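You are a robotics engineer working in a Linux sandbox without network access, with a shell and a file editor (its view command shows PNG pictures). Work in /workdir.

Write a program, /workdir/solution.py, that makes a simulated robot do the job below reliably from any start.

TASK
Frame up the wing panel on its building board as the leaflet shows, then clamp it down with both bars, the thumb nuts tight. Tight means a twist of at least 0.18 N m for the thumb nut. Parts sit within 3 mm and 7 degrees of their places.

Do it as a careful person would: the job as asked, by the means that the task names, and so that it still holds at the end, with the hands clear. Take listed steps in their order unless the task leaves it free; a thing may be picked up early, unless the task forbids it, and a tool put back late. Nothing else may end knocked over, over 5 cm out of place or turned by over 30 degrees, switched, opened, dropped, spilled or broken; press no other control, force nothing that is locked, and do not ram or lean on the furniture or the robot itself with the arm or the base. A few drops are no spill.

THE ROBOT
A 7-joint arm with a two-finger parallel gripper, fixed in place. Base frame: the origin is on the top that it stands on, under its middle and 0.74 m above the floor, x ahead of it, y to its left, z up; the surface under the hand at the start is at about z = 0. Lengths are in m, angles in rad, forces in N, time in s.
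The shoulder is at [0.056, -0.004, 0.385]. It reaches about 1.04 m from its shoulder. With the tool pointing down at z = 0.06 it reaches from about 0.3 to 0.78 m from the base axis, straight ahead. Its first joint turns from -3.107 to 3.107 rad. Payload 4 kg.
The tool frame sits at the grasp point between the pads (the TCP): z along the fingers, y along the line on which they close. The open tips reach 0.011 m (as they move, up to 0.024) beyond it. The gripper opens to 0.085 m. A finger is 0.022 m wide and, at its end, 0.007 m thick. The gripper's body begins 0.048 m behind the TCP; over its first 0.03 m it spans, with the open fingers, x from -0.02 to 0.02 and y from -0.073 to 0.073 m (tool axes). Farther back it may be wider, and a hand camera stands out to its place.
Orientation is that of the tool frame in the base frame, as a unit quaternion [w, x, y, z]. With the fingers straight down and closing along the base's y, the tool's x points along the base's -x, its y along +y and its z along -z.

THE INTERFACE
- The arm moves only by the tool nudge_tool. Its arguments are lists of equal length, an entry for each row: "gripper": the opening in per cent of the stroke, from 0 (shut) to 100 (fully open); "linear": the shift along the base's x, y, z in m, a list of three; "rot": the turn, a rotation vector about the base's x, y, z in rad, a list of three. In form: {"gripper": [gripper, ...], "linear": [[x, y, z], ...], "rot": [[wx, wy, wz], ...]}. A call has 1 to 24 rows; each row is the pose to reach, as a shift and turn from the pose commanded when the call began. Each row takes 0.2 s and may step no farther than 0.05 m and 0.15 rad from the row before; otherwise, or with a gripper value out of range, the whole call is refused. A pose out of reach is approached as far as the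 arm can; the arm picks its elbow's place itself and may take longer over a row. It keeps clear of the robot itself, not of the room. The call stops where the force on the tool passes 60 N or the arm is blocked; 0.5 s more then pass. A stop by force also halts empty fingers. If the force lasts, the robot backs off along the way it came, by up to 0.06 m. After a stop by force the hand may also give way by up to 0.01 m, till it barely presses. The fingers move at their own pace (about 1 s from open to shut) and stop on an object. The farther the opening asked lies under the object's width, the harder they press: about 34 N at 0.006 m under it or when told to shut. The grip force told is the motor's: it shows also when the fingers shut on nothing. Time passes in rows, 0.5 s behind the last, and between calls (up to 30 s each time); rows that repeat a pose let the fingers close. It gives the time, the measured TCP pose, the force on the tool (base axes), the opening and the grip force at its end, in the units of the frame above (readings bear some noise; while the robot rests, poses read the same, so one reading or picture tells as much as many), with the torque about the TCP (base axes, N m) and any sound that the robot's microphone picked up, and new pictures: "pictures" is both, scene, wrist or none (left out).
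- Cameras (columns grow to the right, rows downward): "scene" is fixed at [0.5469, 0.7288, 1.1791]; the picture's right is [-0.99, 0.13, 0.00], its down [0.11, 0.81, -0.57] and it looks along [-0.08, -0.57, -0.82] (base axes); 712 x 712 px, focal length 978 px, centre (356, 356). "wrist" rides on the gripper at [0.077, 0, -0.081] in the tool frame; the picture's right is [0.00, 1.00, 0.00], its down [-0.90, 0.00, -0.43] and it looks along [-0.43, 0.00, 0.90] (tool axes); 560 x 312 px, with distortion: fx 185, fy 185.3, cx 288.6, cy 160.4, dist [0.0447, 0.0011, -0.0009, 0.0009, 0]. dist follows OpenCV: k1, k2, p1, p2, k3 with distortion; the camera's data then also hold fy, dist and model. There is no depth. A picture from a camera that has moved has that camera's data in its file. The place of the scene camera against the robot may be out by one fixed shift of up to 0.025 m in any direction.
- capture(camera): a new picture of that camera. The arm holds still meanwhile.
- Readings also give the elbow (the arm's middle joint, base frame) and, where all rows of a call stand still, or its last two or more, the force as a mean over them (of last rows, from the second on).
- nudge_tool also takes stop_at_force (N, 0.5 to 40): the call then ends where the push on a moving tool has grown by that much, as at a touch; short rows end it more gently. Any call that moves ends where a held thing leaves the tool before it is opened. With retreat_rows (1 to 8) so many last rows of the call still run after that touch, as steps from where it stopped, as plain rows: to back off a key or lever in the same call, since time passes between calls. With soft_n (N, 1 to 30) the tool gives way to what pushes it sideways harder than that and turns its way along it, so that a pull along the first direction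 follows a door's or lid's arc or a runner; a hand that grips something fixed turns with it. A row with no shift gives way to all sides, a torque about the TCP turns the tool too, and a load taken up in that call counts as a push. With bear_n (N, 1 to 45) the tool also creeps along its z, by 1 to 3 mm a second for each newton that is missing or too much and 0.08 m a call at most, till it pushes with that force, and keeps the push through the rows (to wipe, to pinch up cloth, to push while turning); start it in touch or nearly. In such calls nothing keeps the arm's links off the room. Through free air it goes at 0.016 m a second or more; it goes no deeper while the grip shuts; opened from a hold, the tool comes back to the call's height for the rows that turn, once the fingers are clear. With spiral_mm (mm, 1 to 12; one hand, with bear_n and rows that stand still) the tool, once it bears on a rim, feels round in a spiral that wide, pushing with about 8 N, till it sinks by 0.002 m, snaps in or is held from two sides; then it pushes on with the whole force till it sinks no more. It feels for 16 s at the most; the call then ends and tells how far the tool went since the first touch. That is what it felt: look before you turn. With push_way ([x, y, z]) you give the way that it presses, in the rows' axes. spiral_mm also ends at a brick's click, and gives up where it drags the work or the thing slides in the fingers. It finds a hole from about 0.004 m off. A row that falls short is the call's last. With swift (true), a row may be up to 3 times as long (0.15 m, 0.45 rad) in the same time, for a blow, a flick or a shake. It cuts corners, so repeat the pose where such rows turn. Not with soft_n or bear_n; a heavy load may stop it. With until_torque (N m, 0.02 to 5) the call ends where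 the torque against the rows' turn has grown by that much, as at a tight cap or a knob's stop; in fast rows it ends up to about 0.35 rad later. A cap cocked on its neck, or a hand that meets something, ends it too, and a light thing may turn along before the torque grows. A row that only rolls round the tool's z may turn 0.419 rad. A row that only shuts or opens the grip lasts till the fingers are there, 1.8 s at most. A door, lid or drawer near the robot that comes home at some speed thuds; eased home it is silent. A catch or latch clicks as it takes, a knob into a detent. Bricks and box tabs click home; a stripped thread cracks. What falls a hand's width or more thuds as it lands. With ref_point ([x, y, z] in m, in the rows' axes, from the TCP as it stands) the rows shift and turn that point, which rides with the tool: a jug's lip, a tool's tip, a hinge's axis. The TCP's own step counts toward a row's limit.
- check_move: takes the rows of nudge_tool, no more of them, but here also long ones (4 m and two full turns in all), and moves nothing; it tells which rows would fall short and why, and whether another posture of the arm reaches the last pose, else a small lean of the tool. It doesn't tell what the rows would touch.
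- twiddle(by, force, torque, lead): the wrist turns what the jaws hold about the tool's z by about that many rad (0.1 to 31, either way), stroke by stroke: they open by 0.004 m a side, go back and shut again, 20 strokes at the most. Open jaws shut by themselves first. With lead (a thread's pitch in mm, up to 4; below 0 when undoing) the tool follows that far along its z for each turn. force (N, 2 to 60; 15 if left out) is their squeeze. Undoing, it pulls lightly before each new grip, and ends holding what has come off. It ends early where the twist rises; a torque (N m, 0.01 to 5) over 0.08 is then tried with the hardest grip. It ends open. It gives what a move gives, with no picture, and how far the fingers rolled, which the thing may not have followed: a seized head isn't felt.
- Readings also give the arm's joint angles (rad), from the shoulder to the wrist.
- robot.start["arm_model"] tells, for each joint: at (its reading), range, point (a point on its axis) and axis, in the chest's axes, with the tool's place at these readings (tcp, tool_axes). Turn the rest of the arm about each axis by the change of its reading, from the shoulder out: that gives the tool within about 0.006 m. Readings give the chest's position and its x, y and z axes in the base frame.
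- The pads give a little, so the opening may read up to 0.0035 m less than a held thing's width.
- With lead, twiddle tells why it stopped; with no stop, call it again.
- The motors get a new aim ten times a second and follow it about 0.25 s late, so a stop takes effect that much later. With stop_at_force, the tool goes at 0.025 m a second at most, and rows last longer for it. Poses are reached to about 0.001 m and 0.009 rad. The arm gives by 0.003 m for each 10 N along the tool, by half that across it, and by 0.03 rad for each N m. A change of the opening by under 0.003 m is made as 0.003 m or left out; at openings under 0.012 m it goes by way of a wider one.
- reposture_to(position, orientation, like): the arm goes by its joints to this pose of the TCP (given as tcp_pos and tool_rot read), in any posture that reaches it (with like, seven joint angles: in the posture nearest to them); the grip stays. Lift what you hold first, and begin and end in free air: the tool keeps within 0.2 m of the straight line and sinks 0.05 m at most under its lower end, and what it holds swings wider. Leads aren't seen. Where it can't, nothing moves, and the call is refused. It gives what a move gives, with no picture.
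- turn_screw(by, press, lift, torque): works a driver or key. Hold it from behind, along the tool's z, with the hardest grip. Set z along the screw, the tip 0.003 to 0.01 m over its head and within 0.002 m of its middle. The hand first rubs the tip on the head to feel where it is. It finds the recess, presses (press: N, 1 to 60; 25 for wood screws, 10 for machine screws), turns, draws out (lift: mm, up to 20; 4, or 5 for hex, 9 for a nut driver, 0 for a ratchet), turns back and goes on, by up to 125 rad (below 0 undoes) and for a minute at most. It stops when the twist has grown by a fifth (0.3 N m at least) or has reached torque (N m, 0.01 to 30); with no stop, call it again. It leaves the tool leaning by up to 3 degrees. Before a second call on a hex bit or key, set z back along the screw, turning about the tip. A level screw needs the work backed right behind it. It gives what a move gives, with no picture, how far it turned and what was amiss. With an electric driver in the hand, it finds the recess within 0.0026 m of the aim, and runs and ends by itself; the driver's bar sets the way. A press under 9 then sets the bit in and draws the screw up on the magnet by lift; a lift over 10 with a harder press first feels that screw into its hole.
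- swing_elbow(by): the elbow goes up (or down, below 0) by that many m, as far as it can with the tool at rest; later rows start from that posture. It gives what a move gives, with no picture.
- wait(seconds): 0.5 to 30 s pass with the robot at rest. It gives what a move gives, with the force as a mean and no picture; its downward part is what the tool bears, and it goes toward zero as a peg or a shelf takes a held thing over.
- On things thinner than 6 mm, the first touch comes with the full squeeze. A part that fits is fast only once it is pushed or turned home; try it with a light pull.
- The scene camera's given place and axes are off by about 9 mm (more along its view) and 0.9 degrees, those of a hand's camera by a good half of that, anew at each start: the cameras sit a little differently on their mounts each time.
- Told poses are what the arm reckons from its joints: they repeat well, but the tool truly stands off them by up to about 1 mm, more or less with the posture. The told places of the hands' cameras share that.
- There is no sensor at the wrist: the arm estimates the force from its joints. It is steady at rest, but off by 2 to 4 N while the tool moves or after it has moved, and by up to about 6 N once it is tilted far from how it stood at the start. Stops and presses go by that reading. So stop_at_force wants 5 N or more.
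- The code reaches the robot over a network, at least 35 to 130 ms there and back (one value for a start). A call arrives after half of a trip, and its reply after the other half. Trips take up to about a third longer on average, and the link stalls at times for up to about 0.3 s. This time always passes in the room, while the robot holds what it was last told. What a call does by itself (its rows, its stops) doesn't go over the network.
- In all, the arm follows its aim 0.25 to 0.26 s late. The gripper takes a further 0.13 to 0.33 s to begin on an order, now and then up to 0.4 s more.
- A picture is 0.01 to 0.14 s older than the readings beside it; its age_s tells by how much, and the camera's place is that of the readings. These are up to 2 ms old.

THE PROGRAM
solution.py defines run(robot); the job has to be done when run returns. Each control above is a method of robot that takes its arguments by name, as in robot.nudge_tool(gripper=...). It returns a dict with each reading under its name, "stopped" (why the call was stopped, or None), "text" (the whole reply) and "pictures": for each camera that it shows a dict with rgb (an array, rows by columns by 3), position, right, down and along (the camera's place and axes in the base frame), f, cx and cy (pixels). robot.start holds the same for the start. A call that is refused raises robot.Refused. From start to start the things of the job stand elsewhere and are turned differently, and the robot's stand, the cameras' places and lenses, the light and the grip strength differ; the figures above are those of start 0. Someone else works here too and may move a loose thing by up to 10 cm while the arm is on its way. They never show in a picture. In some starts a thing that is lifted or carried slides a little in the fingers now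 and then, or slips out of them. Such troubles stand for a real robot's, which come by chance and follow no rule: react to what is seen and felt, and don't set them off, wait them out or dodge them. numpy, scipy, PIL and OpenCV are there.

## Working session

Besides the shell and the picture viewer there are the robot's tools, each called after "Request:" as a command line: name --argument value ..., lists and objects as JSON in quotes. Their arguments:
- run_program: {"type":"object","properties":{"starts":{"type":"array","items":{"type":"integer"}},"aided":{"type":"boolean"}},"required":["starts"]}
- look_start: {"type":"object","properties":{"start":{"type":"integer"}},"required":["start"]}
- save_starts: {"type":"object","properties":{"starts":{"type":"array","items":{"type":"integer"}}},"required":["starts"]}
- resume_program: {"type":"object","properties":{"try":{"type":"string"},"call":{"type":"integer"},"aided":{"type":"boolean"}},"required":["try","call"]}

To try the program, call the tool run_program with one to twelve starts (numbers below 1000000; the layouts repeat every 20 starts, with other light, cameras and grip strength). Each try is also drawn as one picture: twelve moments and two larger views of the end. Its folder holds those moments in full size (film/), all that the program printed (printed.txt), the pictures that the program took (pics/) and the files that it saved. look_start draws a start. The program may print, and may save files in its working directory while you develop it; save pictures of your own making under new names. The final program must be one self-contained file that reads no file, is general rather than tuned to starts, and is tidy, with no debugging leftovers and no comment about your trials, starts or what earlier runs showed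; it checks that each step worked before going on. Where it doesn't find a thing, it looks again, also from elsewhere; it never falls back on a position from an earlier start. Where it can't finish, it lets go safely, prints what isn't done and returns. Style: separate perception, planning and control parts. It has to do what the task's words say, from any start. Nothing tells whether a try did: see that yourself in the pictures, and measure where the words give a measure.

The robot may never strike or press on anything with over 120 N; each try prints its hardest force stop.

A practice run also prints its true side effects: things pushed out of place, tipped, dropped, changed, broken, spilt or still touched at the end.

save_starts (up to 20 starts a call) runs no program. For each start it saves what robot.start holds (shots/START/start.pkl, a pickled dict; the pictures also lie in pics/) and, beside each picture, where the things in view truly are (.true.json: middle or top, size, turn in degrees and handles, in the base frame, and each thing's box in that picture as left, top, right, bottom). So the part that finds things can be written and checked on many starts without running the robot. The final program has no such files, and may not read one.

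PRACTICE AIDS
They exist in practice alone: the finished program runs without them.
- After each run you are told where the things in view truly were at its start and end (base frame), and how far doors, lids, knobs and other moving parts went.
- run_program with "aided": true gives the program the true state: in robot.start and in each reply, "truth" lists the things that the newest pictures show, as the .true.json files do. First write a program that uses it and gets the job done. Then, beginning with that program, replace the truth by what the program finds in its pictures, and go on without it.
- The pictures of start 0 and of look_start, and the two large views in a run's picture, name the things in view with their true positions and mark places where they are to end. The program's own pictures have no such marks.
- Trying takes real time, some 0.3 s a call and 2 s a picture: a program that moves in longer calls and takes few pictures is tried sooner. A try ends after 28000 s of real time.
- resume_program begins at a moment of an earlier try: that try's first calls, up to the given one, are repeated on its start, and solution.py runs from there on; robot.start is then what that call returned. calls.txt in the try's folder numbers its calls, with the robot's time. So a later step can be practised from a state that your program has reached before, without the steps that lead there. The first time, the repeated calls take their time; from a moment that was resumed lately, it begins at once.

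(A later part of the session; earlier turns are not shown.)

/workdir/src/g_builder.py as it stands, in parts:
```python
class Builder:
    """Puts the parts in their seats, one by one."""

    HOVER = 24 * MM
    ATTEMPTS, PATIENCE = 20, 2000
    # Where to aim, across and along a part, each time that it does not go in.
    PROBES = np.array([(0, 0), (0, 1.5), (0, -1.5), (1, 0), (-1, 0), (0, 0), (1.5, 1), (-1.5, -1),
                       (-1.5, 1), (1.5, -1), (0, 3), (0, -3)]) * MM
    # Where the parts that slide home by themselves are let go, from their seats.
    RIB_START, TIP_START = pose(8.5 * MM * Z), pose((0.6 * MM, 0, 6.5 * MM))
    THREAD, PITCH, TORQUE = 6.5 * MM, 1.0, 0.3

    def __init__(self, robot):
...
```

View /workdir/v/a.png

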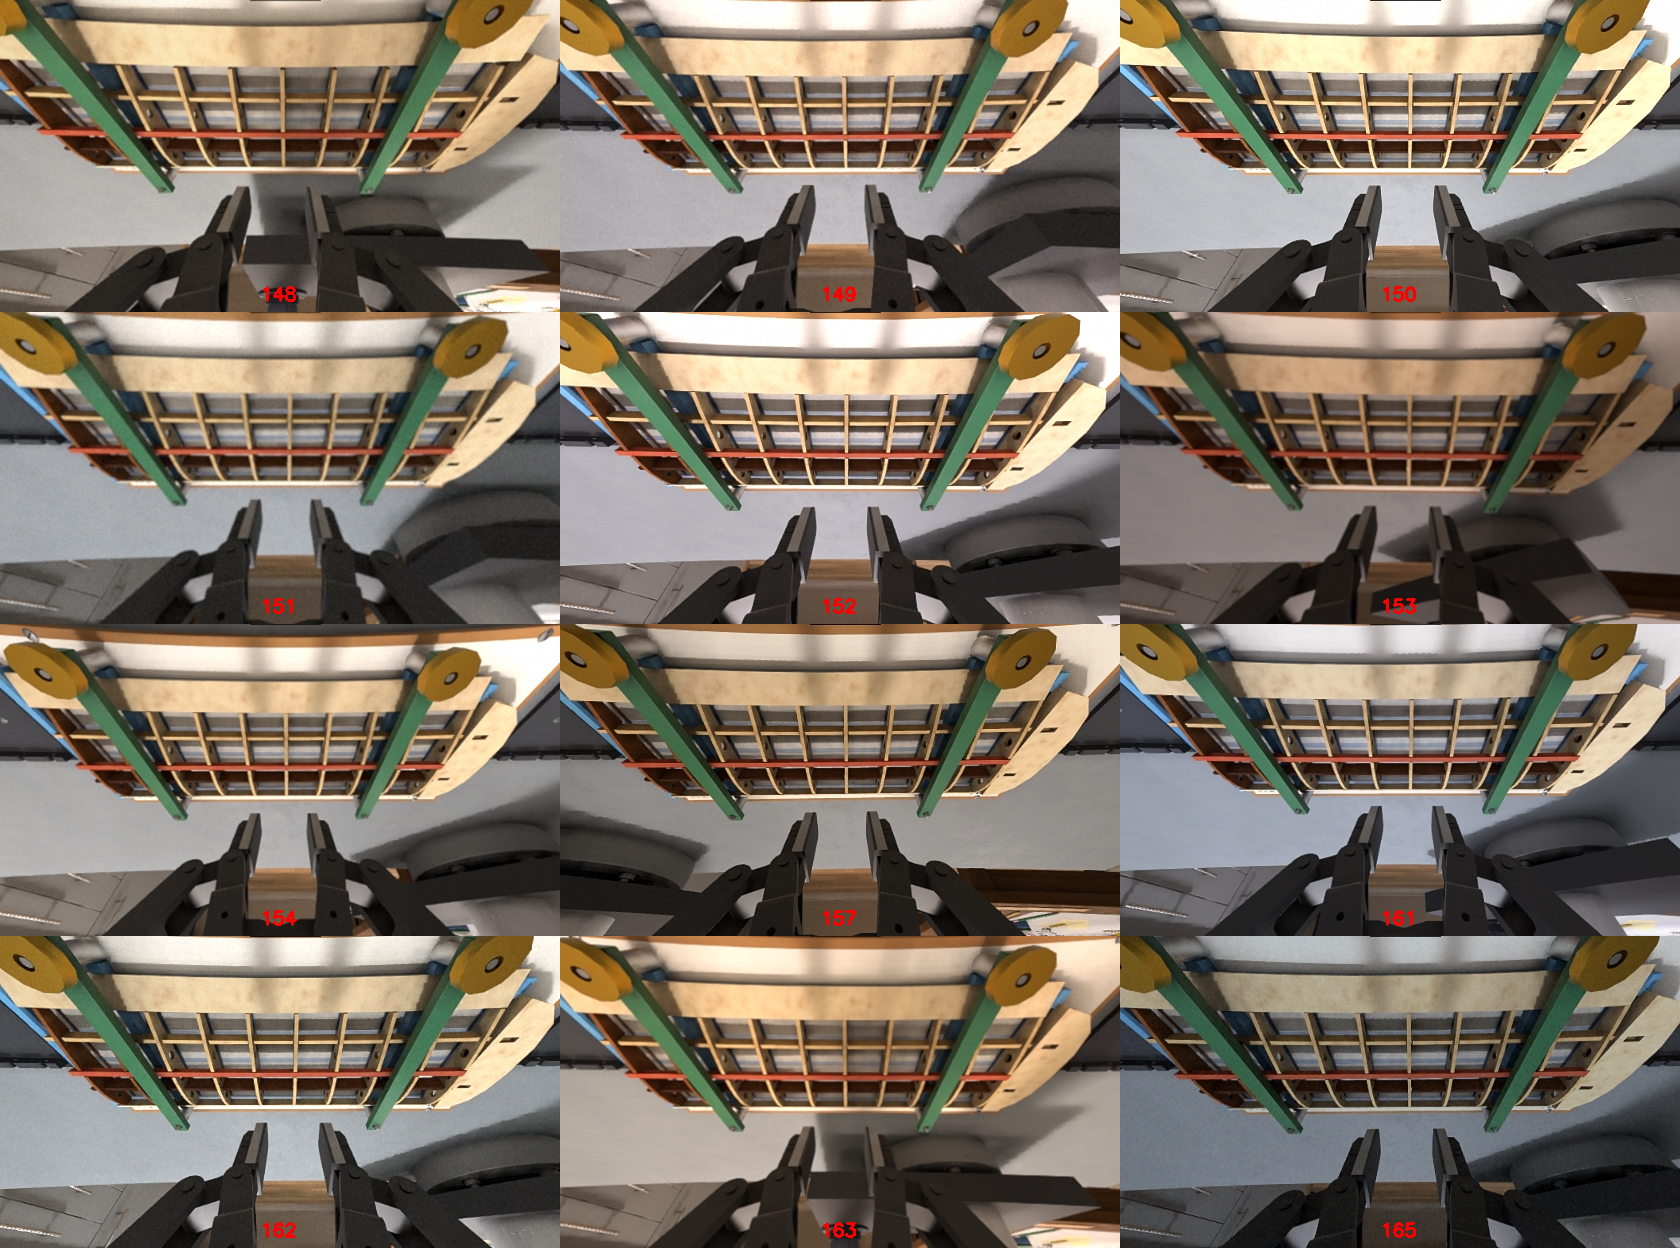

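```bash
cd /workdir; sed -i 's/ATTEMPTS, PATIENCE = 20, 2000/ATTEMPTS, PATIENCE = 20, 4000/' src/g_builder.py; bash dev/build.sh; cp dev/wing.py solution.py; diff runs/039_start148/solution.py solution.py; python -c "import solution; print('imports', callable(solution.run))"; grep -n "def twiddle" -A12 solution.py; grep -n "print(\|open(\|pickle\|truth" solution.py; cat runs/039_*/printed.txt | sed 's/.*again: //' | sort | uniq -c; grep -l slipped runs/039_*/printed.txt | wc -l
```

```text
1889c1889
<     ATTEMPTS, PATIENCE = 20, 2000
---
>     ATTEMPTS, PATIENCE = 20, 4000
imports True
1703:    def twiddle(self, **settings):
1704-        """Turns what is between the fingers; gives how far, and whether that met the torque."""
1705-        self._take(self.robot.twiddle(**settings))
1706-        self.opening = round(self.width, 3)
1707-        return self.reading["fingers rolled"], "torque" in (self.reading["stopped"] or "")
1708-
1709-
1710-class Lookout:
1711-    """Takes the camera round, and keeps track of where the parts are."""
1712-
1713-    # Looks at the empty board: where along it, the camera's side, and its tilt to that side.
1714-    BOARD_LOOKS = [(-0.1, 180, 0), (0.03, 180, -22), (0.03, 180, 22), (0.1, 135, 0), (0.1, 90, 0),
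1715-                   (0, 90, 20), (-0.1, 90, 0), (-0.1, 45, 0), (-0.03, 0, 22), (-0.03, 0, -15),
1951:                print(f"Trying the {seat.kind.name} again: {setback}.")
2271:        print(f"Stopped: {trouble}.")
2275:    print(f"Not done: {', '.join(undone)}." if undone else "The panel is framed up and clamped down.")
      1 Not done: trailing edge.
     11 The panel is framed up and clamped down.
      2 the fingers have lost the nut.
      3 the fingers met something on the way.
      2 the part is not where it was.
     11 the part slipped out of the fingers.
4
```

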